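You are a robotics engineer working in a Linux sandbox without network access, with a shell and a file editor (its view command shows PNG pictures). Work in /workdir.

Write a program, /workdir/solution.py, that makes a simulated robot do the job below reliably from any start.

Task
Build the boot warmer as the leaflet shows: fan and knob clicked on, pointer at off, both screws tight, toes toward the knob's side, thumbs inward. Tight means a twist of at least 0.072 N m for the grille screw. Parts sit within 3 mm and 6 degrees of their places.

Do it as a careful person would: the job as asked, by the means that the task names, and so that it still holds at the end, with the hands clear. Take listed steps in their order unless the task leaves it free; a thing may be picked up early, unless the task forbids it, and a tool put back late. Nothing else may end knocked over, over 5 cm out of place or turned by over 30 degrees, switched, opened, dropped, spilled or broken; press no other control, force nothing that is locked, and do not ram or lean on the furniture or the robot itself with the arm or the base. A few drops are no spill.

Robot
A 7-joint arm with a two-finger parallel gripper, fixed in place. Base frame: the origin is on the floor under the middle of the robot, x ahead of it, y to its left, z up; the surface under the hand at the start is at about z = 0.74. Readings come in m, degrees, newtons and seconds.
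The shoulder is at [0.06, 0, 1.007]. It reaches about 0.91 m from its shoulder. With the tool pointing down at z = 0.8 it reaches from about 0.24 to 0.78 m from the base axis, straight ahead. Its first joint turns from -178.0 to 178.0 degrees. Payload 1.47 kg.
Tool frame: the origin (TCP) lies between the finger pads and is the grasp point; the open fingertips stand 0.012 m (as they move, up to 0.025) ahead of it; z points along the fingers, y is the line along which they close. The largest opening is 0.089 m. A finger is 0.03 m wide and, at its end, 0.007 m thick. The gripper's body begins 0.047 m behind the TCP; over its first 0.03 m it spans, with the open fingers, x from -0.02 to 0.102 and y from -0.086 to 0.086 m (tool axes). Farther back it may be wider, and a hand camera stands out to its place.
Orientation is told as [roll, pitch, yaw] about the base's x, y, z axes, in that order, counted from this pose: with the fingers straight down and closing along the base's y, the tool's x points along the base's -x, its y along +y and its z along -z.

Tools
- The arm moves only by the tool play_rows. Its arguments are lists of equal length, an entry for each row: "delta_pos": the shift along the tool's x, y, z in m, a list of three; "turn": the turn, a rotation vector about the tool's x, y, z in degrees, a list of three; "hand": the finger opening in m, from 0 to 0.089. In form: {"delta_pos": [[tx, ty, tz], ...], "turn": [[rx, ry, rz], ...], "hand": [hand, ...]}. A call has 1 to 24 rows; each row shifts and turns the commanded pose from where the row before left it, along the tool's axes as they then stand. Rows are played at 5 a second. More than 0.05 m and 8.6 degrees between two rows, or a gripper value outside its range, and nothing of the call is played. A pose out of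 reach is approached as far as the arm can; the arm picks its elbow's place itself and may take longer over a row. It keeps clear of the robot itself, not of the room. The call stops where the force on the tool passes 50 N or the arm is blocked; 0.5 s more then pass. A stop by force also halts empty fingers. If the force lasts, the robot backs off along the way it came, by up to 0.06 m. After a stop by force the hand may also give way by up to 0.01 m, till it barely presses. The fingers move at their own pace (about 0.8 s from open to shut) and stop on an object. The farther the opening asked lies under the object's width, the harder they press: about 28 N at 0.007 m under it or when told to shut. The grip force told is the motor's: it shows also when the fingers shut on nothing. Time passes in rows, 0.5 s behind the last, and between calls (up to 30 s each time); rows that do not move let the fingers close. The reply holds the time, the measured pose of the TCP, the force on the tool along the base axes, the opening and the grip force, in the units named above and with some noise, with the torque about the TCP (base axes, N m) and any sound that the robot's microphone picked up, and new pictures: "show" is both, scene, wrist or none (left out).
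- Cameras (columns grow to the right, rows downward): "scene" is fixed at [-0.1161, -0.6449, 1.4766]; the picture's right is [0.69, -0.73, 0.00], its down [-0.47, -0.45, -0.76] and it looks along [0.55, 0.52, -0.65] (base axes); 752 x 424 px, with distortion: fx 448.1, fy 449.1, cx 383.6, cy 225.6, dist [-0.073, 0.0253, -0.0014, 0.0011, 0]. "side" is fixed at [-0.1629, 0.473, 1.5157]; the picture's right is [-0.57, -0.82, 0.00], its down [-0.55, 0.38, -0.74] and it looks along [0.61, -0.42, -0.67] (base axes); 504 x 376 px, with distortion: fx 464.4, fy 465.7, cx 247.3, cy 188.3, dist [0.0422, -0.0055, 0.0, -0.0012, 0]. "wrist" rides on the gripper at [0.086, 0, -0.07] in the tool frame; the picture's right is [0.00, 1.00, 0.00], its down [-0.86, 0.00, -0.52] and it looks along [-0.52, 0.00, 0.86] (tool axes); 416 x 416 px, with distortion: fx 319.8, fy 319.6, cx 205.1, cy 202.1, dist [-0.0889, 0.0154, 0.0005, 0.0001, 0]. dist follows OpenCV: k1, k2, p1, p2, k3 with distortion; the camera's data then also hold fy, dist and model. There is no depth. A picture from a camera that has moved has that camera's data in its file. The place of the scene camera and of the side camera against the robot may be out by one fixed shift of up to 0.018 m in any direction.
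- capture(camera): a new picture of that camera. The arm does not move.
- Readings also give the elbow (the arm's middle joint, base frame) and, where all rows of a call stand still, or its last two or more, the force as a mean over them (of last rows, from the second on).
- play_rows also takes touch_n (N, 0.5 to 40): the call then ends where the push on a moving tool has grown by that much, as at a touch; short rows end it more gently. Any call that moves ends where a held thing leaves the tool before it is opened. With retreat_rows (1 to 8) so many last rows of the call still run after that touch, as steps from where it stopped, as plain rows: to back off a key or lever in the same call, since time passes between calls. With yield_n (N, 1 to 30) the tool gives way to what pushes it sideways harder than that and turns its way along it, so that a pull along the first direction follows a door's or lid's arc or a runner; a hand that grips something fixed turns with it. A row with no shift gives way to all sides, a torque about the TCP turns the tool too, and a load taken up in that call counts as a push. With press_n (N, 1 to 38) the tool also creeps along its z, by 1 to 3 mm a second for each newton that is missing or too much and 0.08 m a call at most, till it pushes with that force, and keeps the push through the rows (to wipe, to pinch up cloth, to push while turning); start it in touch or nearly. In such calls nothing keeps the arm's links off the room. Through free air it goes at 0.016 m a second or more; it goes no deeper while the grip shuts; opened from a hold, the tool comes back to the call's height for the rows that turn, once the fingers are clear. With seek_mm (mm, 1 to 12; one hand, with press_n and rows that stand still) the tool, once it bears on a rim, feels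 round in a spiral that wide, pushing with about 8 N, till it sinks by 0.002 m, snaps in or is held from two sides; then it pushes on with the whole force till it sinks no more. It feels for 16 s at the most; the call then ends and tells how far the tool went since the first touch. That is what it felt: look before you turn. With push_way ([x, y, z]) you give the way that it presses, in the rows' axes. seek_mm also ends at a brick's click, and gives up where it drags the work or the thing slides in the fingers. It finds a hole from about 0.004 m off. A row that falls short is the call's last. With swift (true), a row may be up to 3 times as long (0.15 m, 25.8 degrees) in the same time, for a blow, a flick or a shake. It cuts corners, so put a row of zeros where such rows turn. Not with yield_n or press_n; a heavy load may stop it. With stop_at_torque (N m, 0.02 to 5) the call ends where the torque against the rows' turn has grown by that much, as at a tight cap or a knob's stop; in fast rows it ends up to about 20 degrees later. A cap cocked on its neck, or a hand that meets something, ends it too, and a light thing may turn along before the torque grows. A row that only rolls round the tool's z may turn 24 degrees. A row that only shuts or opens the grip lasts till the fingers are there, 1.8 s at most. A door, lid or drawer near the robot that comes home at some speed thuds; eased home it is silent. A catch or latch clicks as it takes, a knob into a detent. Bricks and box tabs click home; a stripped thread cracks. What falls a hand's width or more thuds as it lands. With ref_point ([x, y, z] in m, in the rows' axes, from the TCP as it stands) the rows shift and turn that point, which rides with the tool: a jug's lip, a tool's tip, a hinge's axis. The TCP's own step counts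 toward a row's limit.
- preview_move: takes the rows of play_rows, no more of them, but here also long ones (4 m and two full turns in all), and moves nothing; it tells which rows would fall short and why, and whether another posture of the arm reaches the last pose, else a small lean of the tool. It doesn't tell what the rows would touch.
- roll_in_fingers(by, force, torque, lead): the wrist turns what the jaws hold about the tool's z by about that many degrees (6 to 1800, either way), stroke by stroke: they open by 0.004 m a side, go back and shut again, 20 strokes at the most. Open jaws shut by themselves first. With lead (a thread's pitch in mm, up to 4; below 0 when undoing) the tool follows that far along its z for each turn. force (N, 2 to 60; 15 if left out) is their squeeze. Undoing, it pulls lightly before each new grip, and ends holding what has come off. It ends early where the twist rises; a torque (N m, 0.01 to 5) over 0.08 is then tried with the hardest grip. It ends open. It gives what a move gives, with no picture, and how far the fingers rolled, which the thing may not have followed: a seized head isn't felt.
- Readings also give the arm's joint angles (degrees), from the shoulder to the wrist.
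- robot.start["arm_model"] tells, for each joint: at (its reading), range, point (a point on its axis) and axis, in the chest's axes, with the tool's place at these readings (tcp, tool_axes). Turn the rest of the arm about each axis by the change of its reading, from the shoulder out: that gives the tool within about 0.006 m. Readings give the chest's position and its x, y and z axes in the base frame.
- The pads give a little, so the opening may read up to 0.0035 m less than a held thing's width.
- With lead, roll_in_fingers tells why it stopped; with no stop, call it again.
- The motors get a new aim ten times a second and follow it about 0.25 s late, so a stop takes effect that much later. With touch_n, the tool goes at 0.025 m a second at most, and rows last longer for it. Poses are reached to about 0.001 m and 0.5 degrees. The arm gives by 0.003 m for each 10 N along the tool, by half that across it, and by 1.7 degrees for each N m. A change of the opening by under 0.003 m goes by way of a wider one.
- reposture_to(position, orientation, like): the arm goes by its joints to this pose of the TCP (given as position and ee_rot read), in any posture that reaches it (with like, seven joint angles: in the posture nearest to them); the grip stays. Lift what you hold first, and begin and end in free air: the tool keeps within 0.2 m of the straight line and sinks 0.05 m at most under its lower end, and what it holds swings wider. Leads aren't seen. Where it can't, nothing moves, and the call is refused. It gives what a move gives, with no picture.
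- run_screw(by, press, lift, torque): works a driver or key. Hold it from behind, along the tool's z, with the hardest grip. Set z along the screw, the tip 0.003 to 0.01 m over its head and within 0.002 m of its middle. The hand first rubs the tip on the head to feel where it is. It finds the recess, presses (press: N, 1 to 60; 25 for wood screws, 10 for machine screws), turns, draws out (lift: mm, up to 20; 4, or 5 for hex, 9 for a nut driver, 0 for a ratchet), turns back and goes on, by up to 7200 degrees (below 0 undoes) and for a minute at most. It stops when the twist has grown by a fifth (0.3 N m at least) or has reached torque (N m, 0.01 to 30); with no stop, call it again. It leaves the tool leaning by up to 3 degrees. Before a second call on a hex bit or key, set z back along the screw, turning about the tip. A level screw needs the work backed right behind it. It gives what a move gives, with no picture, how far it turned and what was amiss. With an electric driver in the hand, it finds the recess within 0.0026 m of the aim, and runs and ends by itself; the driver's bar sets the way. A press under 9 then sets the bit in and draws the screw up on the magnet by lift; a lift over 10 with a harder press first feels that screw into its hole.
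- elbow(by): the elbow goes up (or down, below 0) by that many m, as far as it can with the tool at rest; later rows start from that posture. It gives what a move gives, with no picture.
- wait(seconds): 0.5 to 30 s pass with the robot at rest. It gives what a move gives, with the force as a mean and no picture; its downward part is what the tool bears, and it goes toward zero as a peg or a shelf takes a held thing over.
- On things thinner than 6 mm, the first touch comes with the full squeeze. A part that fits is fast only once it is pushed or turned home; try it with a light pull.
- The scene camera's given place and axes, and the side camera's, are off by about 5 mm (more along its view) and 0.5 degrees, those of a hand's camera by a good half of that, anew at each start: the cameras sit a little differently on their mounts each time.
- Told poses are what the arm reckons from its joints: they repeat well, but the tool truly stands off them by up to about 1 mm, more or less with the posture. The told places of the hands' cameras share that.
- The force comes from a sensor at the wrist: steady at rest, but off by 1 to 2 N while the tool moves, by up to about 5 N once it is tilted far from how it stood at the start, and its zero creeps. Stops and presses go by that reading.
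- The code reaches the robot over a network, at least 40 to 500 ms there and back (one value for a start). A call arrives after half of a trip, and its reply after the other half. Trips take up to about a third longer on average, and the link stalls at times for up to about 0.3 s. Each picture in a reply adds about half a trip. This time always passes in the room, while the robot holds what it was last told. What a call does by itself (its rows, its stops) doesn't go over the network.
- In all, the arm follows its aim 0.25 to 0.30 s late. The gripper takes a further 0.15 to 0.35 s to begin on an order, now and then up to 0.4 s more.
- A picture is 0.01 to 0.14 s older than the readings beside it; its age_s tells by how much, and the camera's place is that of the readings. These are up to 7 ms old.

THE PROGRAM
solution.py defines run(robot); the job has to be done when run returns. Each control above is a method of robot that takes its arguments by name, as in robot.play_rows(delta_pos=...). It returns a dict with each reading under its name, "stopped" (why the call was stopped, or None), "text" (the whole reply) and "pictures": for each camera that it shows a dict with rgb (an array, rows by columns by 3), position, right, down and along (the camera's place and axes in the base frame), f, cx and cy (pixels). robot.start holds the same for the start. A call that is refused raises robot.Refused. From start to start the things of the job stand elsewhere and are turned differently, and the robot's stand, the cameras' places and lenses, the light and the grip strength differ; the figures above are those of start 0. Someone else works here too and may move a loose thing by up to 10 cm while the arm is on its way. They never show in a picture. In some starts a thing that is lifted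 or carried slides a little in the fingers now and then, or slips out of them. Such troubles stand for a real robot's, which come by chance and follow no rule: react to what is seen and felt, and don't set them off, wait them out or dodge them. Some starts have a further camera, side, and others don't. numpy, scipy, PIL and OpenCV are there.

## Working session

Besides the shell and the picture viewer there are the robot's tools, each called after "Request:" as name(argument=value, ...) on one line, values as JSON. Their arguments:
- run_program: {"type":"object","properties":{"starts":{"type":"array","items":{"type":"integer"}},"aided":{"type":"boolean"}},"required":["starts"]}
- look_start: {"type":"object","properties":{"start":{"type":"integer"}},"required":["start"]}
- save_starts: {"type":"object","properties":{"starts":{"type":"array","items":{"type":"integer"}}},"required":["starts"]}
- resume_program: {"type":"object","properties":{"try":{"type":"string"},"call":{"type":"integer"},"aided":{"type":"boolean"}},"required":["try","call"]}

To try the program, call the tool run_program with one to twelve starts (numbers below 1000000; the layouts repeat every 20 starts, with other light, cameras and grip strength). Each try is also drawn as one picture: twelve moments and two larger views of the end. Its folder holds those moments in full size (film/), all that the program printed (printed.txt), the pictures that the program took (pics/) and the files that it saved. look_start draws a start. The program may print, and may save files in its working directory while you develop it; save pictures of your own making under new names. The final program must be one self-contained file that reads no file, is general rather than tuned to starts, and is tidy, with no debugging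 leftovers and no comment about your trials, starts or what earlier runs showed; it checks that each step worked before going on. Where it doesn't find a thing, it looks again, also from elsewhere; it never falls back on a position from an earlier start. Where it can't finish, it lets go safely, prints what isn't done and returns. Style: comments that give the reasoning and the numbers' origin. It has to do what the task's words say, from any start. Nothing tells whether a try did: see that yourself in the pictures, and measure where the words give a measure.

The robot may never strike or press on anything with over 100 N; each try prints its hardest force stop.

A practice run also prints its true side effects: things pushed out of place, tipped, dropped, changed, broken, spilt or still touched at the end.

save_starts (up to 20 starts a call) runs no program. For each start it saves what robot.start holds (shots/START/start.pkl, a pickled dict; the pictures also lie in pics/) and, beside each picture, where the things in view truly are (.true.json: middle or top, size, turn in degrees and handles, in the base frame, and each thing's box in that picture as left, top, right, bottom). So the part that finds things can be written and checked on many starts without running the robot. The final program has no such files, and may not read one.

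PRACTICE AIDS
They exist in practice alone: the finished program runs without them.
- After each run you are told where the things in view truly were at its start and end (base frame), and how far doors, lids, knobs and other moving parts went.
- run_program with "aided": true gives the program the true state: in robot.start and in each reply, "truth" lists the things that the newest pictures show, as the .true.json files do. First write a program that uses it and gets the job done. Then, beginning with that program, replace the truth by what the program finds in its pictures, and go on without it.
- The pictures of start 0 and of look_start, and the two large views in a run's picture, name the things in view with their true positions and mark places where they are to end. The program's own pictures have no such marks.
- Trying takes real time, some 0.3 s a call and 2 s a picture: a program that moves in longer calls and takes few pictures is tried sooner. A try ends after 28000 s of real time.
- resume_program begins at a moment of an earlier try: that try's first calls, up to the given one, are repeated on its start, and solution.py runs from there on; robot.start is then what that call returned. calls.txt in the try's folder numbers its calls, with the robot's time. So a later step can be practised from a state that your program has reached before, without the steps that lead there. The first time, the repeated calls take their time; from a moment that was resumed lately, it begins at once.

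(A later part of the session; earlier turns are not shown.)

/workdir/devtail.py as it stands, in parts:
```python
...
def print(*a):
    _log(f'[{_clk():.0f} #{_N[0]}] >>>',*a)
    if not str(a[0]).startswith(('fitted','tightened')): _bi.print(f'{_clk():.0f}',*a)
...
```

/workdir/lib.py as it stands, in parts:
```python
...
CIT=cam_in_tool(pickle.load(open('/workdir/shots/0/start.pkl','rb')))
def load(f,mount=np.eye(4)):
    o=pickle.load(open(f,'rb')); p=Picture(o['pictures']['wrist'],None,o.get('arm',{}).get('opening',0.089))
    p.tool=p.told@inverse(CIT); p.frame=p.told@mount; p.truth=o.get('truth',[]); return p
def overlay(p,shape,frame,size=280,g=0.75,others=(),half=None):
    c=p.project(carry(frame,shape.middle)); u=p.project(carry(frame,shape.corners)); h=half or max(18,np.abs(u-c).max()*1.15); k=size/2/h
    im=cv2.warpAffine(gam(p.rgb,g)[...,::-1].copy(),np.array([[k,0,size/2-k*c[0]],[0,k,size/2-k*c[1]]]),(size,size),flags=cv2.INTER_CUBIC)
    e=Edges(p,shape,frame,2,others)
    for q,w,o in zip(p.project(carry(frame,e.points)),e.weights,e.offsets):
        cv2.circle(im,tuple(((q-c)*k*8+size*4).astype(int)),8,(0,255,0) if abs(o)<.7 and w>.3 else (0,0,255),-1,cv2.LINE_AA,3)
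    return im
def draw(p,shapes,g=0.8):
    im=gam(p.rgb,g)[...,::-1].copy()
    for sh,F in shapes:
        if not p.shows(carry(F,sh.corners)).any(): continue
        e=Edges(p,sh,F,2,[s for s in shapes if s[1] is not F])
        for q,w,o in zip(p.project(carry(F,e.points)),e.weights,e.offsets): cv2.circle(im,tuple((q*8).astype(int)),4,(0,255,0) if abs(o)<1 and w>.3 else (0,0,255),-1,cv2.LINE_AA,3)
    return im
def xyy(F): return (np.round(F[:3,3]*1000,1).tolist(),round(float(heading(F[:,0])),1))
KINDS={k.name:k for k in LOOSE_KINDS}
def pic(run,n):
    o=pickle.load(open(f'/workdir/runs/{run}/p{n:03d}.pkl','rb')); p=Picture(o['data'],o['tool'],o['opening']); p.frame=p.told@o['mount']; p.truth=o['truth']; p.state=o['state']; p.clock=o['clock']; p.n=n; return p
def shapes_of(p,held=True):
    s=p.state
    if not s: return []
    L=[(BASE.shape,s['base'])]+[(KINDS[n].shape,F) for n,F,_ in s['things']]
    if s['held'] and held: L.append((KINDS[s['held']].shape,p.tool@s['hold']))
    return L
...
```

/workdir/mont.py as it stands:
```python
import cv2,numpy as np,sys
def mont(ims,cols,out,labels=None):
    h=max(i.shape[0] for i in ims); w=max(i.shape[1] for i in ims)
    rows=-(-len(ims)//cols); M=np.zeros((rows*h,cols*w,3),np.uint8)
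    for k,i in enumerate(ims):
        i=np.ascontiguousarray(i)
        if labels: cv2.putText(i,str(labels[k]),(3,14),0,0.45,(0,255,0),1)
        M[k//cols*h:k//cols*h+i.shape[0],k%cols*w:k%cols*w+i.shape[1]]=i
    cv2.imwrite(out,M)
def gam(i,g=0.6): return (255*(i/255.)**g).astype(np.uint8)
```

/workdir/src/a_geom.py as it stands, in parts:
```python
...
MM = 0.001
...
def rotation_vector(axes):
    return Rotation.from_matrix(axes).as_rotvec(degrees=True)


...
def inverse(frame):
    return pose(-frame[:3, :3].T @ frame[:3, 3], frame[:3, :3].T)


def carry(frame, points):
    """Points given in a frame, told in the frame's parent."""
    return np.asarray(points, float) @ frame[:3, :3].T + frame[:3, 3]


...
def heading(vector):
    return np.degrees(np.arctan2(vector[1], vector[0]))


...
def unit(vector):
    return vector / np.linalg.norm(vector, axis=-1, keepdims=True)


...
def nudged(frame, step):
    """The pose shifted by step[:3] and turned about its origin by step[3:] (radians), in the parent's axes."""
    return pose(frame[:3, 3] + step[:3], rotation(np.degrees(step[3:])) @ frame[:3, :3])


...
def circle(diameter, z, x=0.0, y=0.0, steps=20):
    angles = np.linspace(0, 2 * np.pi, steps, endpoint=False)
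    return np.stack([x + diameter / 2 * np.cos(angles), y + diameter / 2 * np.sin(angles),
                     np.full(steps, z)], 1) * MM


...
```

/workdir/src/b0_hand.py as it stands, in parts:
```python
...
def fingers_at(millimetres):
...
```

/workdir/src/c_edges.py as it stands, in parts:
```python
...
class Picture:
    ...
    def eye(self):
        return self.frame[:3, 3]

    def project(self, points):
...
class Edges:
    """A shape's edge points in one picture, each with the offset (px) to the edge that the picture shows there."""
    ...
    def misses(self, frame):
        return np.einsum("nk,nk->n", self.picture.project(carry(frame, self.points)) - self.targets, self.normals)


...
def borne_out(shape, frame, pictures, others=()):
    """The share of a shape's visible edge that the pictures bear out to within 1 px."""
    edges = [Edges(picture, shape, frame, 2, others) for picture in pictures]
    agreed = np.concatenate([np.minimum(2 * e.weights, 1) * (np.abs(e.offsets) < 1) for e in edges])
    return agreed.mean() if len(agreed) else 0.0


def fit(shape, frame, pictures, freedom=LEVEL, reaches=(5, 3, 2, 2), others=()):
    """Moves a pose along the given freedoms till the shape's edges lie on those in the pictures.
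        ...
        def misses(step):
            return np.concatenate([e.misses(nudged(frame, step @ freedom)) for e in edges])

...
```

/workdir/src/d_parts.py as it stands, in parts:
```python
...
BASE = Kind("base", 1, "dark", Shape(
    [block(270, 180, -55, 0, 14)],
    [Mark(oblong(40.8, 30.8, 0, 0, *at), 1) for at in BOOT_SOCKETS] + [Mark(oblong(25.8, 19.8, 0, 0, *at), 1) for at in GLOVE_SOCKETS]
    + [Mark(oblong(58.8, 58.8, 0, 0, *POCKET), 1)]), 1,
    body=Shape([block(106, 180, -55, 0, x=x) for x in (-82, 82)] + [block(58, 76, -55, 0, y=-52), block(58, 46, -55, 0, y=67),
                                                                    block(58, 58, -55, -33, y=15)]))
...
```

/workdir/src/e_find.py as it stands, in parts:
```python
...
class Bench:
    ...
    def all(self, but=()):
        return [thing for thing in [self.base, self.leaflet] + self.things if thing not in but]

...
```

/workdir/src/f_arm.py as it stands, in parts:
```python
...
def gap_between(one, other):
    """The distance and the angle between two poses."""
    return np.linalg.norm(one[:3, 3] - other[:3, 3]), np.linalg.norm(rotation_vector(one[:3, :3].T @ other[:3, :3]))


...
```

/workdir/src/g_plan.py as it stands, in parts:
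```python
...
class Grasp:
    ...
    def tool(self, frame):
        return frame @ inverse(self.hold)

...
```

View /workdir/v/a.png

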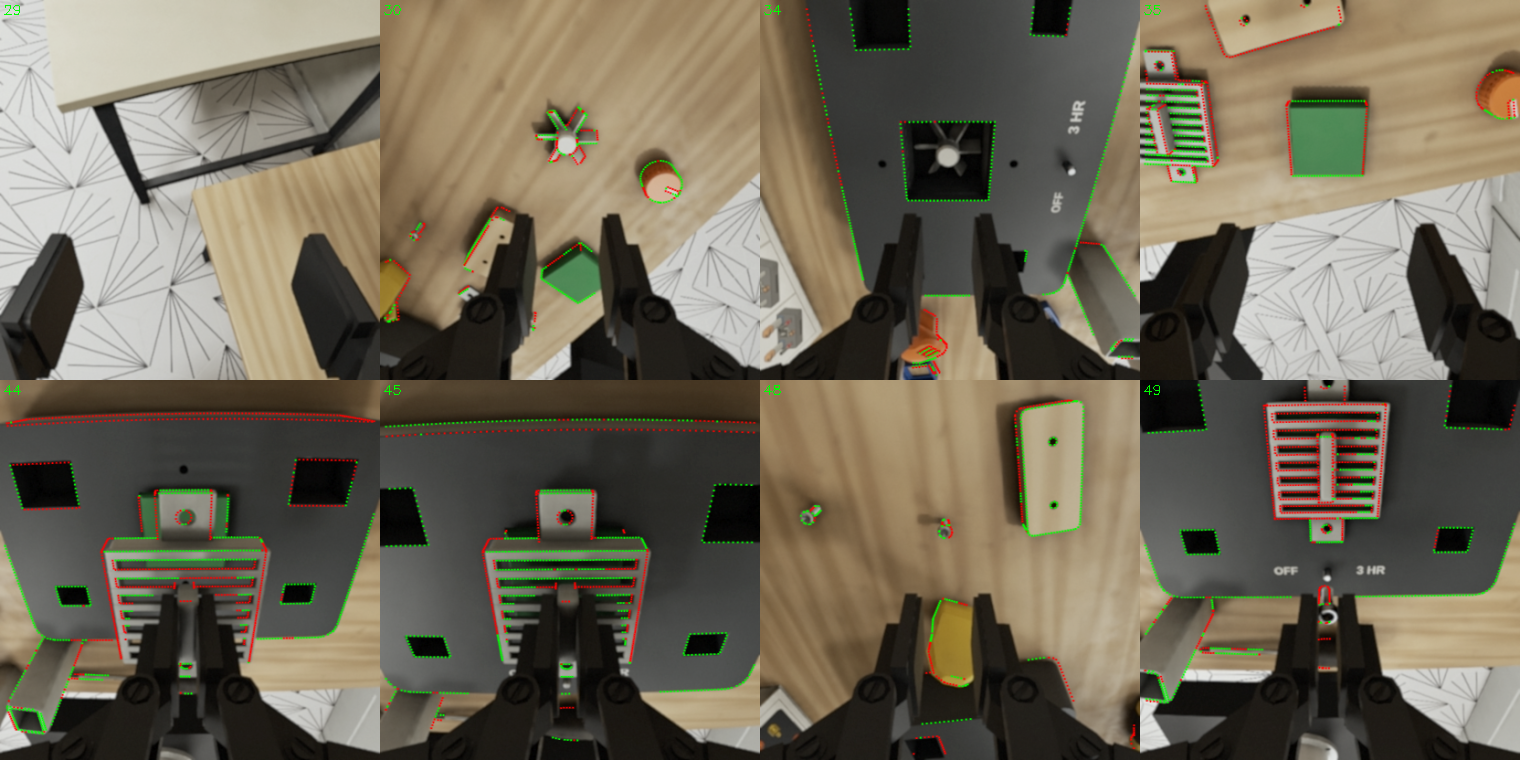

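```bash
cd /workdir && cat > t5.py <<'E'
from lib import *
def held(run,ns):
    out=[]
    for n in ns:
        p=pic(run,n); s=p.state; k=KINDS[s['held']]; F=p.tool@s['hold']
        out.append(overlay(p,k.shape,F,380,0.7,shapes_of(p,False)))
        c=carry(F,k.shape.middle); T=[t for t in p.truth if np.linalg.norm(np.array(t['centre'])-c)<0.03]
        print(run,n,k.name,(c*1e3).round(1),round(heading(F[:,0]),1),[(t['name'],t['centre'],t['yaw'],t['tilt']) for t in T])
    return out
if __name__=='__main__':
    ims=[]
    for a in sys.argv[1:]:
        r,ns=a.split(':'); ims+=held(r,list(map(int,ns.split(','))))
    mont(ims,4,'v/a.png')
E
for s in 4 11 15; do grep -A1 "picture" runs/030_start$s/log.txt | grep -B1 "hold" | grep picture | tr -d '\n' | sed 's/      picture//g'; echo; done; for s in 4 11 15; do echo == $s; grep -v "^      #" runs/030_start$s/log.txt | grep -v "^      pic" | grep -v "base 0" | cut -c1-130 | head -14; done
```

```text
 32 33 34 35 36 37 38 39 40 41 42 43 44 45 46 52 53 54 55 56 57 58 59 60 61 62 63 64 65 66 69 70
 18 19 20 21 22 23
 32 33 37 38 42 43 44 45 46
== 4
   search all () ['boot nozzle 0.49 (359.6,394.5,740.0;87.4)', 'boot nozzle 0.48 (469.1,363.3,740.0;-173.6)', 'glove nozzle 0.45 (
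[38] look_everywhere
   search ['drip collar', 'boot tube', 'glove tube', 'wooden block', 'screw'] (False,) ['drip collar 0.46 (722.8,370.4,740.0;25.8)
   search ['drip collar', 'boot tube', 'glove tube', 'screw'] (True,) ['drip collar 0.42 (542.9,203.8,752.0;-76.0)'] cpu 38.8
[91] ==== call 62 fit_part ['fan wheel']
[91] take fan wheel (338.5,-317.8,740.0;23.0) cost 1.0 w 16 gap 6.0 tilt 0 skew 0.0 tips [0.0, 0.0, 13.0] short 0
   review ['fan wheel 0.77 4.8mm 1d', 'wooden block 0.50 2.7mm 0d'] GONE [] cpu 0.1
   review ['fan wheel 0.71 0.1mm 0d', 'wooden block 0.72 5.4mm 0d'] GONE [] cpu 0.1
   hold 0.33 d[-0.4, -0.0, -4.1] r[0.0, 8.1, -0.0] cpu 0.1
   hold 0.29 same cpu 0.1
   press False left 20.7 short 0
   hold 0.30 same cpu 0.1
   press False left 20.2 short 0
   hold 0.18 same cpu 0.1
== 11
   search all () ['boot nozzle 0.89 (173.3,429.7,740.0;-27.3)', 'boot nozzle 0.67 (405.6,531.9,740.0;149.1)', 'glove nozzle 0.78 (
[38] ==== call 32 fit_part ['fan wheel']
[38] take fan wheel (591.6,50.5,740.0;10.3) cost 1.0 w 16 gap 6.0 tilt 0 skew 0.0 tips [0.0, 0.0, 13.0] short 0
   review ['filter pad 0.94 2.8mm 1d', 'fan wheel 0.83 2.7mm 0d', 'wooden block 0.74 0.5mm 1d', 'screw 0.70 1.8mm 33d'] GONE [] cp
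   review ['filter pad 0.89 0.1mm 0d', 'fan wheel 0.82 0.2mm 0d', 'wooden block 0.73 0.0mm 0d'] GONE [] cpu 0.2
   hold 0.25 same cpu 0.1
   hold 0.39 same cpu 0.1
   press False left 12.1 short 0
   hold 0.50 d[16.5, -0.0, -3.5] r[0.0, -18.3, 0.0] cpu 0.1
   press False left 5.2 short 0
   hold 0.65 d[-0.1, 0.0, -0.3] r[-0.0, -0.0, -0.0] cpu 0.1
   press False left 4.3 short 0
   hold 0.67 d[0.6, -0.0, 1.8] r[0.0, 0.0, -0.0] cpu 0.1
   press False left 6.6 short 0
== 15
   search all () ['boot nozzle 0.64 (380.4,140.0,740.0;68.4)', 'boot nozzle 0.57 (404.1,343.4,740.0;39.7)', 'glove nozzle 0.55 (35
[41] look_everywhere
   search ['drip collar', 'glove tube', 'screw'] (False,) ['drip collar 0.50 (715.6,300.2,740.0;117.5)', 'glove tube 0.47 (644.5,1
   search ['screw'] (True,) ['screw 0.43 (926.5,129.8,742.4;-130.0) FALLEN'] cpu 12.9
[94] ==== call 62 fit_part ['fan wheel']
[94] take fan wheel (689.3,-282.5,740.0;32.4) cost 1.4 w 16 gap 6.0 tilt 0 skew 0.0 tips [0.0, 0.0, 13.0] short 0
   review ['fan wheel 0.75 6.4mm 0d'] GONE [] cpu 0.0
   review ['fan wheel 0.72 0.4mm 0d'] GONE [] cpu 0.1
   hold 0.29 same cpu 0.1
   hold 0.55 d[0.0, -0.0, 0.8] r[-0.0, 0.0, 0.0] cpu 0.1
   press True left 1.2 short 0
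[141 #83] >>> fitted: fan wheel
[141] ==== call 83 fit_part ['filter pad']
[141] take filter pad (387.6,-362.5,740.0;77.2) cost 2.7 w 58 gap 6.0 tilt 0 skew 0.0 tips [-0.0, -0.0, 9.5] short 0
```

```bash
cd /workdir && cat > t6.py <<'E'
from lib import *
for s in (0,4,11,15):
    run=f'030_start{s}'; C=[pic(run,n) for n in range(12,16)]; M=pic(run,20).frame; M=inverse(pic(run,20).told)@M
    print(s,(M[:3,3]*1e3).round(1),rotation_vector(M[:3,:3]).round(2),xyy(pic(run,16).state['base']), [round(p.clock,1) for p in C])
    B=pic(run,16).state['base']
    for p in C:
        p.frame=p.told@M; F,sh=fit(BASE.shape,B,[p]); print('   ',xyy(F),round(sh,2),round(borne_out(BASE.shape,B,[p]),2), gap_between(p.tool,p.told@inverse(CIT)))
    Mo=pickle.load(open(f'runs/029_start{s}/cal.p','rb'))[0] if s else None
    if s: print('  old',(Mo[:3,3]*1e3).round(1),rotation_vector(Mo[:3,:3]).round(2))
    if s==4: mont([draw(p,[(BASE.shape,B)]) for p in C],4,'v/a.png')
E
python3 t6.py; sed -n 1,40p runs/030_start4/log.txt | cut -c1-150 | sed -n 22,36p
```

```text
      picture 10
      #23 repo  t22 p[0.4152, 0.4326, 1.0391] [0.3, 51.1, -129.3] F[0.6, 0.6, 0.2] Tz-0.03 op88.7/0.0 q7 -0 
      picture 11
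      #25 repo  t27 p[0.5901, 0.0012, 0.99] [0.0, -0.1, -179.5] F[0.2, 0.6, 0.0] Tz0.0 op88.7/0.0 q7 -0 
      picture 12
      #27 repo  t30 p[0.516, -0.0733, 0.9906] [0.1, -0.2, 90.7] F[0.1, 0.3, -0.1] Tz0.0 op88.7/0.0 q7 80 
      picture 13
      #29 repo  t32 p[0.4515, -0.0369, 0.9906] [-0.1, -0.2, 30.7] F[0.1, 0.1, 0.1] Tz0.0 op88.7/0.1 q7 144 
      picture 14
      #31 repo  t38 p[0.515, 0.0749, 0.9903] [0.0, 0.0, -89.3] F[0.2, 0.1, 0.4] Tz0.0 op88.7/0.1 q7 -81 
      picture 15
   search all () ['boot nozzle 0.49 (359.6,394.5,740.0;87.4)', 'boot nozzle 0.48 (469.1,363.3,740.0;-173.6)', 'glove nozzle 0.45 (626.6,-312.6,740.0;-
[38] look_everywhere
      #33 repo  t67 p[0.4744, 0.0682, 1.0567] [0.0, 0.2, -170.7] F[0.0, -0.2, 0.3] Tz0.01 op88.7/0.0 q7 0 
      #34 play3  t68 p[0.4742, 0.0683, 1.0567] [0.0, 0.1, -170.5] F[-0.1, 0.0, 0.0] Tz0.0 op88.7/0.0 q7 -0 Traceback (most recent call last):
  File "/workdir/t6.py", line 4, in <module>
    print(s,(M[:3,3]*1e3).round(1),rotation_vector(M[:3,:3]).round(2),xyy(pic(run,16).state['base']), [round(p.clock,1) for p in C])
                                                                                                       ~~~~~^^^^^^^^^^^
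TypeError: type NoneType doesn't define __round__ method
```

View /workdir/v/a.png

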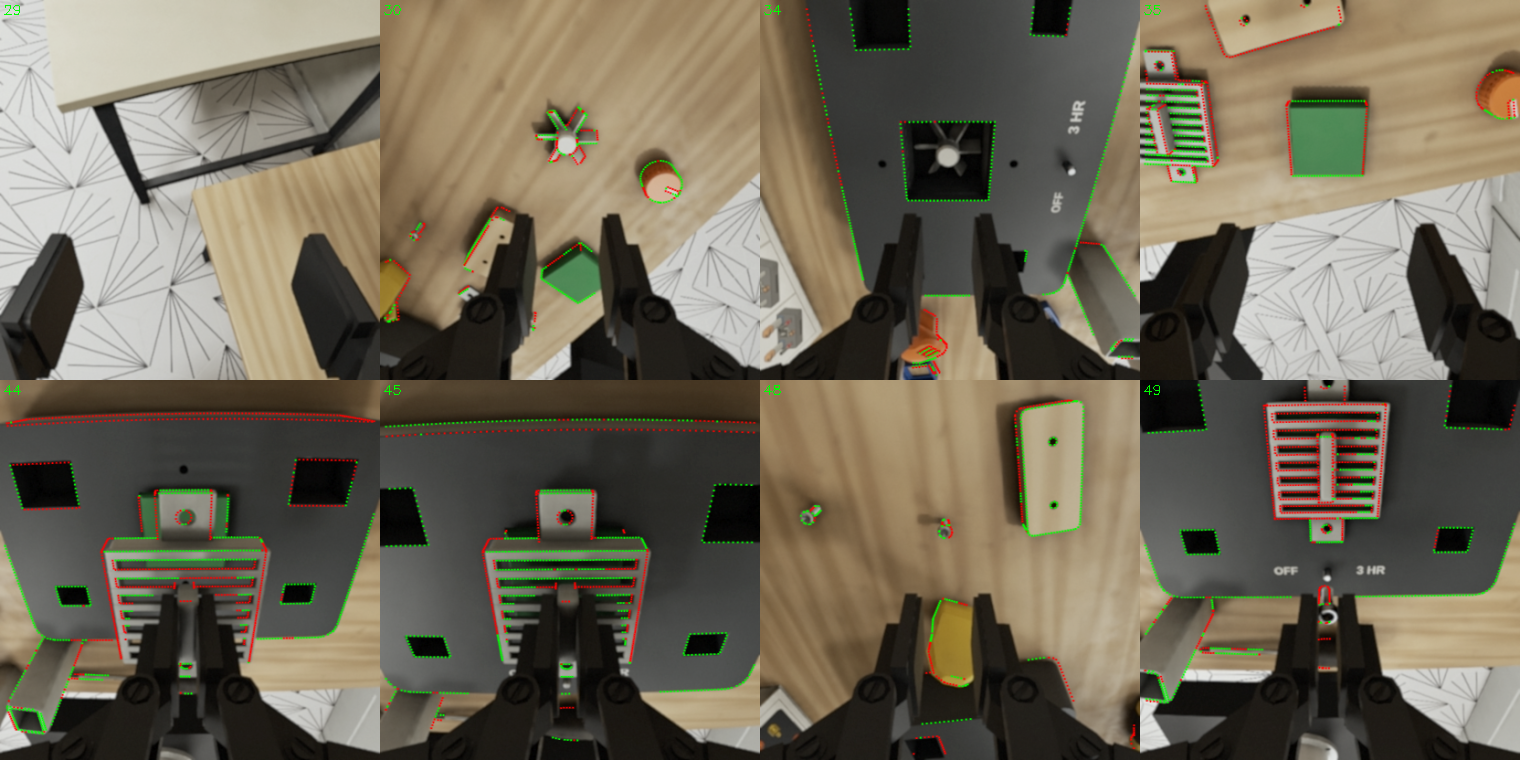

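```bash
cd /workdir && sed -i 's/, \[round(p.clock,1) for p in C\])/)/' t6.py && python3 t6.py
```

```text
0 [ 1.1  1.  -4.5] [ 0.07 -0.08  0.4 ] ([513.7, -51.1, 795.0], -90.6)
    ([513.7, -51.1, 795.0], -90.6) 0.83 0.83 (np.float64(0.0010872232371707548), np.float64(0.13939523276239274))
    ([513.8, -51.1, 795.0], -90.6) 0.88 0.88 (np.float64(0.00044594684650809064), np.float64(0.12744051020634808))
    ([513.7, -51.2, 795.0], -90.6) 0.82 0.82 (np.float64(0.0003811451304127317), np.float64(0.056320548078633244))
    ([513.8, -51.0, 795.0], -90.6) 0.77 0.77 (np.float64(0.0008968310151010857), np.float64(0.1547599542812388))
4 [-5.8  0.7 -1.7] [-0.1   1.32 -1.4 ] ([514.3, -1.1, 795.0], -87.6)
    ([514.3, -1.2, 795.0], -87.7) 0.83 0.83 (np.float64(0.0007295283673103725), np.float64(0.28011849607083095))
    ([514.3, -1.2, 795.0], -87.6) 0.9 0.9 (np.float64(0.0002882457823221189), np.float64(0.14840768544860433))
    ([514.4, -1.0, 795.0], -87.6) 0.84 0.84 (np.float64(0.0003335053491003238), np.float64(0.07212081603478261))
    ([514.2, -0.9, 795.0], -87.7) 0.85 0.85 (np.float64(0.0006055439657196541), np.float64(0.17431079336066613))
  old [ 1.2  0.3 -1.6] [-0.14 -0.    0.8 ]
11 [ 1.7  3.2 -2.5] [-0.1  -0.45  0.62] ([539.9, 257.2, 795.0], -45.5)
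    ([539.9, 257.2, 795.0], -45.5) 0.77 0.77 (np.float64(0.001136272096679053), np.float64(0.29026057118680015))
    ([540.1, 257.2, 795.0], -45.5) 0.81 0.81 (np.float64(0.0011962317250004543), np.float64(0.34291045604375137))
    ([539.8, 257.2, 795.0], -45.4) 0.84 0.83 (np.float64(0.0006616728146149448), np.float64(0.2068851667536512))
    ([539.9, 257.2, 795.0], -45.5) 0.74 0.74 (np.float64(0.0007594673264193557), np.float64(0.19313912357679294))
  old [ 0.2  3.9 -2.5] [ 0.02 -0.18  0.07]
15 [ 3.3  1.4 -1. ] [ 0.1  -0.96  1.45] ([564.4, -50.3, 795.0], -91.7)
    ([564.3, -50.4, 795.0], -91.7) 0.83 0.83 (np.float64(0.0011635600217963138), np.float64(0.14873921944681745))
    ([564.4, -50.4, 795.0], -91.7) 0.88 0.88 (np.float64(0.0005517594881740268), np.float64(0.08547887489747356))
    ([564.5, -50.4, 795.0], -91.6) 0.87 0.87 (np.float64(0.0006031742338709347), np.float64(0.09406533203892263))
    ([564.4, -50.2, 795.0], -91.7) 0.86 0.86 (np.float64(0.0008425500920338895), np.float64(0.12246186517392135))
  old [-0.2  1.6 -1. ] [ 0.09 -0.33  0.44]
```

```bash
cd /workdir && sed -n '/take fan/,/#62/p' runs/030_start11/log.txt | cut -c1-175 | head -42; python3 t5.py 030_start11:18,19,20,22 030_start0:33,38,49 030_start15:43
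```

```text
[38] take fan wheel (591.6,50.5,740.0;10.3) cost 1.0 w 16 gap 6.0 tilt 0 skew 0.0 tips [0.0, 0.0, 13.0] short 0
      #33 play3  t65 p[0.5072, 0.3225, 0.99] [0.2, 0.0, -61.1] F[0.3, 0.2, 0.1] Tz-0.01 op28.5/0.0 q7 -83 
      #34 repo  t67 p[0.5911, 0.0498, 0.8944] [-0.1, 0.0, -79.6] F[-0.5, 0.3, -0.4] Tz-0.01 op28.5/0.1 q7 -95 
      picture 16
   review ['filter pad 0.94 2.8mm 1d', 'fan wheel 0.83 2.7mm 0d', 'wooden block 0.74 0.5mm 1d', 'screw 0.70 1.8mm 33d'] GONE [] cpu 0.1
      #36 play2  t68 p[0.5937, 0.0516, 0.8629] [-0.1, 0.1, -79.8] F[-0.1, 0.0, 0.0] Tz-0.01 op28.5/0.0 q7 -95 
      picture 17
   review ['filter pad 0.89 0.1mm 0d', 'fan wheel 0.82 0.2mm 0d', 'wooden block 0.73 0.0mm 0d'] GONE [] cpu 0.2
      #38 play3  t70 p[0.5941, 0.0513, 0.8178] [-0.1, 0.1, -79.3] F[0.0, 0.1, -0.1] Tz0.0 op28.5/0.1 q7 -95 
      #39 play3 T4 t72 p[0.5937, 0.0511, 0.7781] [-0.1, 0.1, -79.3] F[0.0, 0.0, 0.1] Tz0.0 op28.5/0.1 q7 -95 
      #40 play3  t74 p[0.5937, 0.0511, 0.7781] [-0.1, 0.1, -79.3] F[-0.1, 0.0, 0.0] Tz0.0 op16.0/18.9 q7 -95 
      #41 play4  t76 p[0.594, 0.0511, 0.8079] [-0.1, 0.1, -79.3] F[-0.2, -0.1, -0.4] Tz0.0 op16.0/18.5 q7 -95 
      #42 play3  t77 p[0.5932, 0.0514, 0.908] [-0.1, 0.1, -79.3] F[-0.1, -0.3, 0.1] Tz-0.01 op16.0/19.8 q7 -95 
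      #43 repo  t79 p[0.5506, 0.268, 0.9083] [-0.2, 0.1, -135.4] F[-0.2, -0.2, -0.2] Tz0.0 op16.0/19.3 q7 -16 
      picture 18
   hold 0.25 same cpu 0.1
   base 0.73 d[0.9, 0.1, 0.0] r[0.0, 0.0, -0.0] (540.6,256.7,795.0;-45.5)
      #45 play4  t81 p[0.5513, 0.2673, 0.8247] [-0.2, 0.1, -135.3] F[-0.1, -0.1, 0.1] Tz0.0 op16.0/19.1 q7 -16 
      picture 19
   hold 0.39 same cpu 0.1
   base 0.40 d[0.3, -0.2, 0.0] r[0.0, 0.0, -0.1] (540.7,256.3,795.0;-45.5)
      #47 play2  t82 p[0.5518, 0.2665, 0.8181] [-0.2, 0.1, -135.3] F[-0.3, -0.1, 0.0] Tz0.0 op16.0/19.4 q7 -16 
      #48 play7 T3 t84 p[0.5511, 0.2665, 0.8102] [-0.2, 0.1, -135.3] F[-0.1, 0.0, 0.4] Tz0.0 op16.0/18.8 q7 -16 ["stopped in row 4: the force on the tool changed by as much as
      #49 play5 T7 t85 p[0.5515, 0.2667, 0.8102] [-0.2, 0.1, -135.3] F[-0.1, -0.1, 0.5] Tz0.0 op16.0/19.3 q7 -16 ["stopped in row 3: the force on the tool changed by as much a
   press False left 12.1 short 0
      #50 play2  t86 p[0.5507, 0.2665, 0.8201] [-0.2, 0.1, -135.3] F[0.0, 0.0, -0.1] Tz0.0 op16.0/19.3 q7 -16 
      picture 20
   hold 0.50 d[16.5, -0.0, -3.5] r[0.0, -18.3, 0.0] cpu 0.1
   base 0.32 d[0.2, 0.4, 0.0] r[0.0, 0.0, 0.1] (541.1,256.5,795.0;-45.5)
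      #52 play4  t88 p[0.5621, 0.2774, 0.8218] [0.1, -18.4, -135.3] F[-0.9, 0.1, 0.3] Tz0.03 op16.0/18.6 q7 -13 
      #53 play7 T3 t90 p[0.562, 0.2769, 0.8082] [0.1, -18.3, -135.3] F[0.2, 0.1, 0.5] Tz0.0 op16.0/19.0 q7 -13 ["stopped in row 7: the force on the tool changed by as much as 
      #54 play4 T7 t91 p[0.5621, 0.2772, 0.8079] [0.1, -18.3, -135.3] F[0.0, 0.5, 0.4] Tz0.0 op16.0/19.0 q7 -13 ["stopped in row 3: the force on the tool changed by as much as
      #55 play4 T12 t93 p[0.5627, 0.2781, 0.8069] [0.1, -18.3, -135.3] F[0.1, 1.3, 1.5] Tz0.0 op16.0/18.9 q7 -12 ["stopped in row 4: the force on the tool changed by as much a
      #56 play4 T20 t95 p[0.563, 0.2781, 0.8068] [0.1, -18.2, -135.3] F[0.8, 1.8, 2.0] Tz-0.01 op16.0/19.1 q7 -12 ["stopped in row 4: the force on the tool changed by as much 
   press False left 5.2 short 0
      #57 play3  t96 p[0.5625, 0.2772, 0.8224] [0.1, -18.3, -135.3] F[0.0, 0.1, -0.1] Tz-0.01 op16.0/19.2 q7 -13 
      picture 21
   hold 0.65 d[-0.1, 0.0, -0.3] r[-0.0, -0.0, -0.0] cpu 0.1
   base 0.34 d[-0.6, -0.3, 0.0] r[0.0, 0.0, -0.6] (540.5,256.7,795.0;-46.0)
      #59 play2  t97 p[0.5638, 0.2785, 0.8202] [0.1, -18.6, -136.0] F[-2.3, -2.0, 0.6] Tz0.04 op16.0/18.8 q7 -12 
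      #60 play7 T3 t99 p[0.5639, 0.2784, 0.8067] [0.2, -18.8, -136.0] F[-1.1, -2.0, 1.3] Tz0.03 op16.0/19.0 q7 -12 ["stopped in row 7: the force on the tool changed by as much
      #61 play3 T7 t100 p[0.5636, 0.2787, 0.8066] [0.1, -18.6, -135.8] F[-0.8, -0.9, 1.2] Tz0.02 op16.0/19.1 q7 -12 ["stopped in row 3: the force on the tool changed by as muc
030_start11 18 fan wheel [550.6 268.1 882.2] -45.4 [('fan wheel', [0.552, 0.268, 0.882], 75.0, 0)]
030_start11 19 fan wheel [551.3 267.4 798.6] -45.3 [('fan wheel', [0.552, 0.268, 0.798], 75.0, 0)]
030_start11 20 fan wheel [550.7 266.6 794. ] -45.3 [('fan wheel', [0.552, 0.267, 0.794], 75.0, 0)]
030_start11 22 fan wheel [551.6 267.3 792.5] -46.2 [('fan wheel', [0.558, 0.272, 0.798], 80.0, 27)]
030_start0 33 fan wheel [527.7 -52.  798.9] -0.3 [('fan wheel', [0.528, -0.051, 0.8], 61.0, 0)]
030_start0 38 filter pad [527.7 -51.2 815.1] -0.7 [('filter pad', [0.528, -0.05, 0.815], 0.0, 0)]
030_start0 49 screw [484.6 -50.6 879.6] 89.2 []
030_start15 43 grille [579.3 -52.1 827.6] 88.3 [('filter pad', [0.579, -0.053, 0.799], 89.0, 9), ('fan grille', [0.589, -0.053, 0.837], -92.0, 1)]
```

View /workdir/v/a.png

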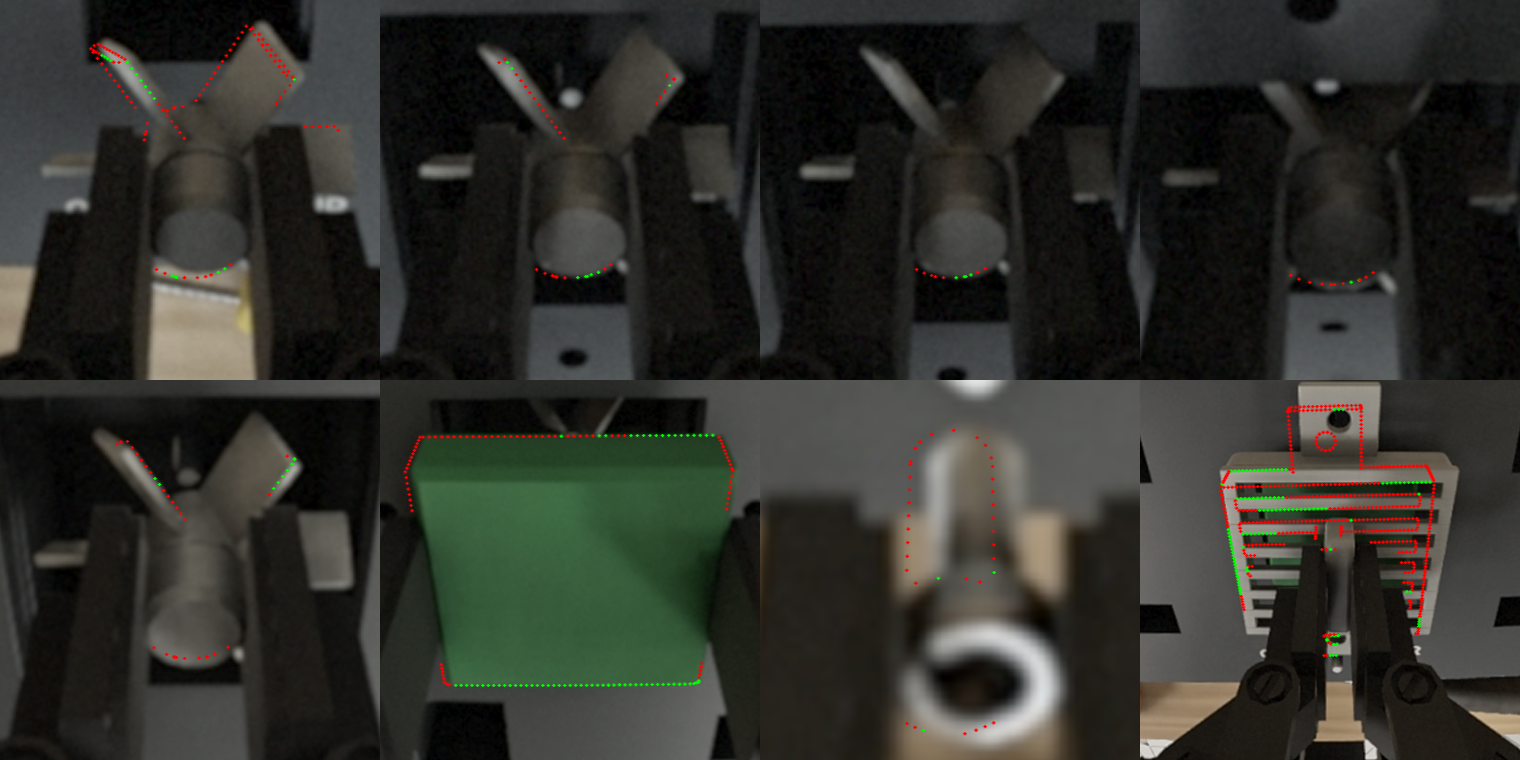

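```bash
cd /workdir && cat > t7.py <<'E'
from lib import *
ims=[]
for s in (11,4):
    W=[pic(f'030_start{s}',n) for n in range(1,12)]; M=pickle.load(open(f'runs/029_start{s}/cal.p','rb'))[0]
    p=W[3]; p.rgb=np.percentile([w.rgb for w in W],70,axis=0).astype(np.uint8); p.frame=p.told@M; T=p.told@inverse(CIT)
    k=3.6; im=cv2.resize(gam(p.rgb,0.5)[230:,:,::-1],None,fx=k,fy=k,interpolation=cv2.INTER_CUBIC)
    for so in fingers_at(89)[0]:
        for a,b in so.ends:
            u=(p.project(carry(T,np.linspace(a,b,12)))-[0,230]+.5)*k-.5
            for q in u: cv2.circle(im,tuple(np.round(q).astype(int)),1,(0,255,0),-1)
    ims.append(im)
mont(ims,1,'v/a.png')
E
python3 t7.py
```

```text
(no output)
```

View /workdir/v/a.png

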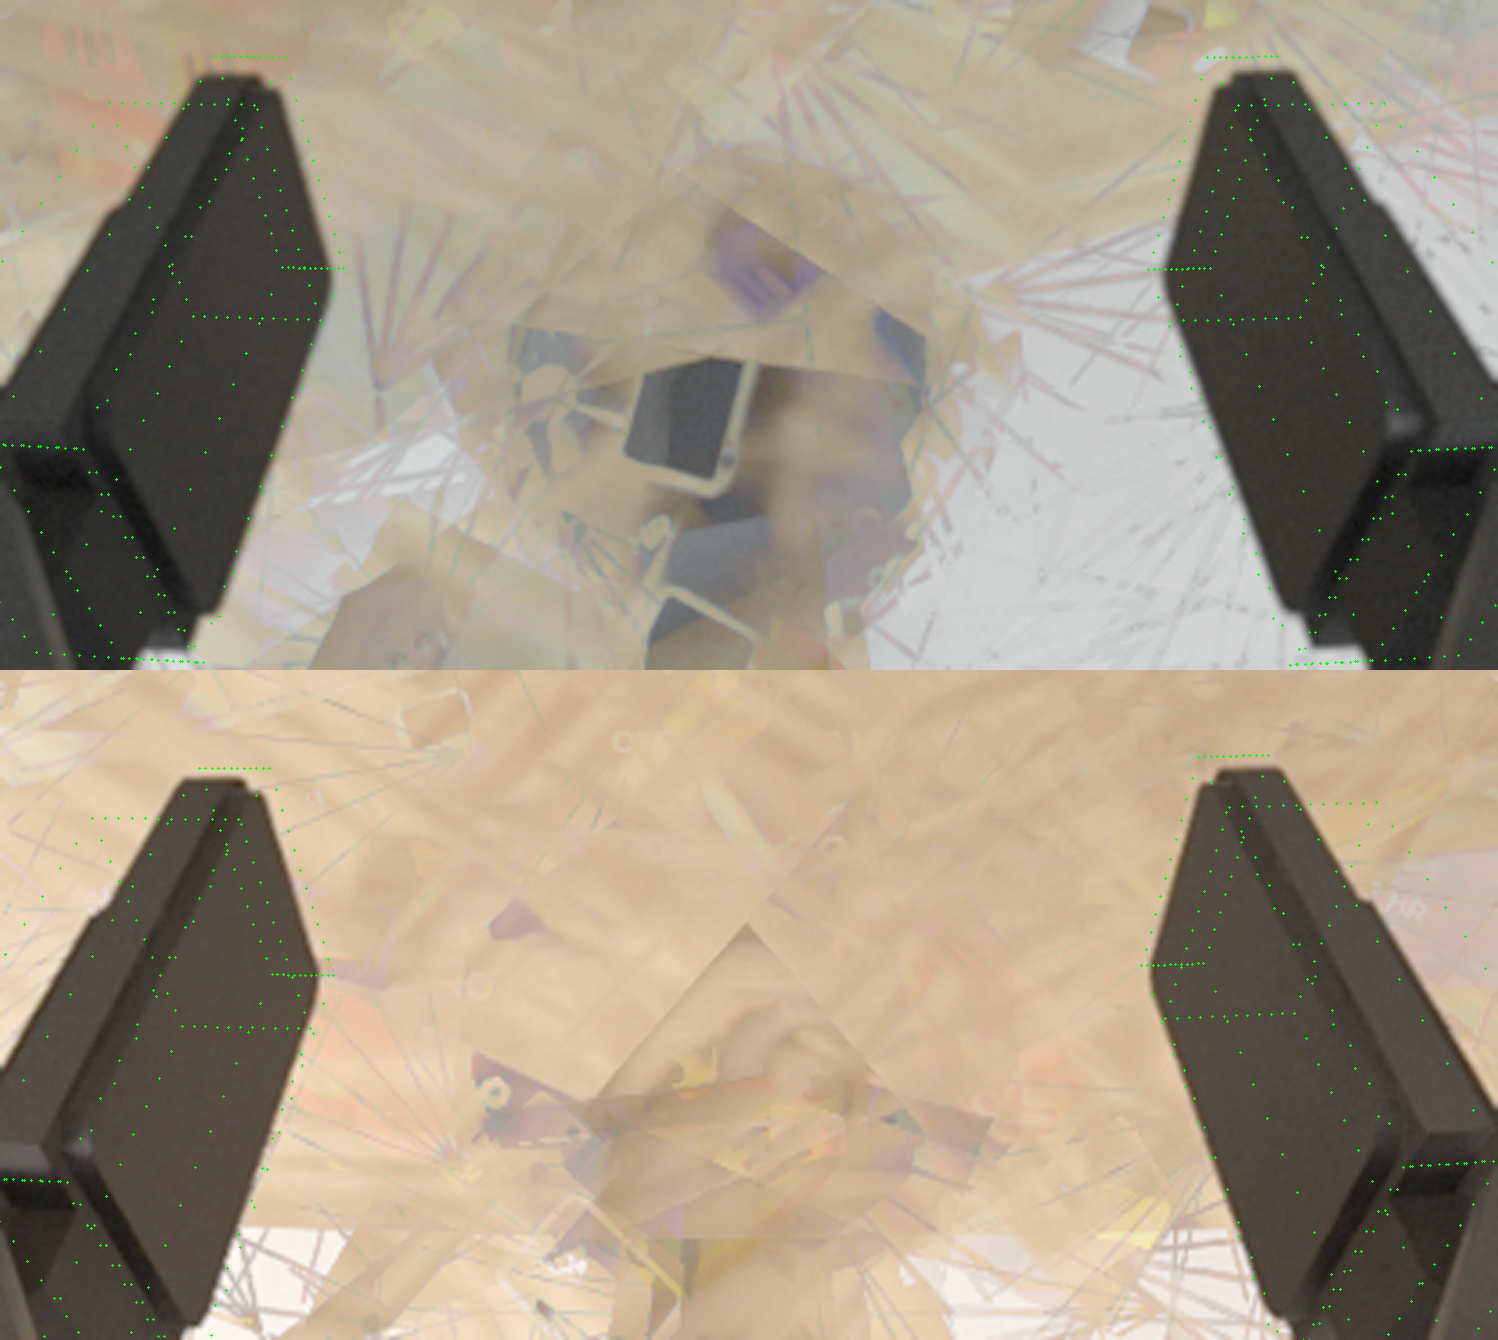

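```bash
cd /workdir && cat > t8.py <<'E'
from lib import *
from scipy.optimize import least_squares
D=[]
for s in (0,4,11,15):
    W=[pic(f'030_start{s}',n) for n in range(1,12)]; M=pickle.load(open(f'runs/029_start{s}/cal.p','rb'))[0] if s else inverse(pic('030_start0',20).told)@pic('030_start0',20).frame
    p=W[3]; p.rgb=np.percentile([w.rgb for w in W],70,axis=0).astype(np.uint8); p.tool=None; p.told=CIT; D.append([p,M])
h=44.35
def segs(v):
    a,b,t2,z1,z3,t3=v
    S=np.array([[[b,h+t2,z3-2],[b,h+t2,z3-15]],[[b,h+3,z3],[b,h+t2-.7,z3]],[[a-3,h,z1],[-a+3,h,z1]],[[-a,h,z1-4],[-a,h,z1-34]],[[b,h+t3,z3-20],[b,h+t3,z3-31]]])*MM
    return np.concatenate([S,S*[1,-1,1]])
def pts(v): return np.concatenate([np.linspace(a,b,12) for a,b in segs(v)]),np.concatenate([np.tile(b-a,(12,1)) for a,b in segs(v)])
v=np.array([14,14.5,7,9.5,10.5,8.])
class Sh:
    middle=np.zeros(3); radius=.05
    def __init__(s,v): s.v=v
    def edges(s,eye,sp): P,Wy=pts(s.v); return P,unit(Wy),np.zeros(len(P))
for reach in (5,4,3,2,2):
    E=[]
    for p,M in D: p.frame=p.told@M; E.append(Edges(p,Sh(v),np.eye(4),reach))
    assert all(len(e.points)==120 for e in E),[len(e.points) for e in E]
    def res(x):
        r=[]
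        for i,((p,M),e) in enumerate(zip(D,E)):
            st=x[6+6*i:12+6*i]; p.frame=p.told@nudged(M,st*1e-3); e.points=pts(x[:6])[0]; r+=[e.misses(np.eye(4))*e.weights,st*[.1,1,1,.5,.05,.05]]
        return np.concatenate(r)
    o=least_squares(res,np.r_[v,np.zeros(24)],loss='soft_l1',f_scale=.4); v=o.x[:6]
    for i,d in enumerate(D): d[1]=nudged(d[1],o.x[6+6*i:12+6*i]*1e-3)
    print(v.round(2),np.sqrt(np.mean(o.fun**2)).round(3))
for p,M in D: print((M[:3,3]*1e3).round(2),rotation_vector(M[:3,:3]).round(2))
for i in range(4): print(o.fun[126*i:126*i+120].reshape(10,12).mean(1).round(2))
print(CIT.round(4))
E
python3 t8.py
```

```text
[13.55 15.72  7.52  9.46  9.44  8.46] 0.202Traceback (most recent call last):
  File "/workdir/t8.py", line 21, in <module>
    assert all(len(e.points)==120 for e in E),[len(e.points) for e in E]
           ~~~^^^^^^^^^^^^^^^^^^^^^^^^^^^^^^^
AssertionError: [120, 118, 120, 117]
```

```bash
cd /workdir && sed -i 's/\[b,h+t3,z3-31\]/[b,h+t3,z3-27]/' t8.py && python3 t8.py
```

```text
[13.56 15.17  7.93  9.45 10.08  8.86] 0.206
[13.54 14.66  8.32  9.47 10.69  9.26] 0.194
[13.54 14.45  8.47  9.47 10.94  9.42] 0.192
[13.53 14.56  8.4   9.48 10.83  9.34] 0.191
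[13.53 14.68  8.31  9.49 10.7   9.26] 0.191
[-0.07  1.56 -4.27] [ 0.23  0.18 -0.  ]
[ 0.74  0.49 -1.75] [-0.08  0.29  0.56]
[ 0.25  3.25 -2.28] [-0.09 -0.22  0.31]
[-0.51  1.42 -1.19] [ 0.09 -0.33  0.1 ]
[-0.16 -0.02 -0.06  0.23  0.    0.2  -0.03 -0.03 -0.04 -0.16]
[-0.08 -0.02 -0.01 -0.2   0.19 -0.09  0.08  0.12  0.16 -0.09]
[ 0.04  0.09  0.15  0.37 -0.51 -0.07 -0.11 -0.15 -0.11  0.19]
[ 0.25 -0.09 -0.11 -0.06 -0.14 -0.01  0.03  0.04  0.3  -0.22]
[[ 2.000e-04 -8.557e-01 -5.174e-01  8.650e-02]
 [ 1.000e+00  1.000e-03 -1.200e-03 -2.000e-04]
 [ 1.500e-03 -5.174e-01  8.557e-01 -6.970e-02]
 [ 0.000e+00  0.000e+00  0.000e+00  1.000e+00]]
```

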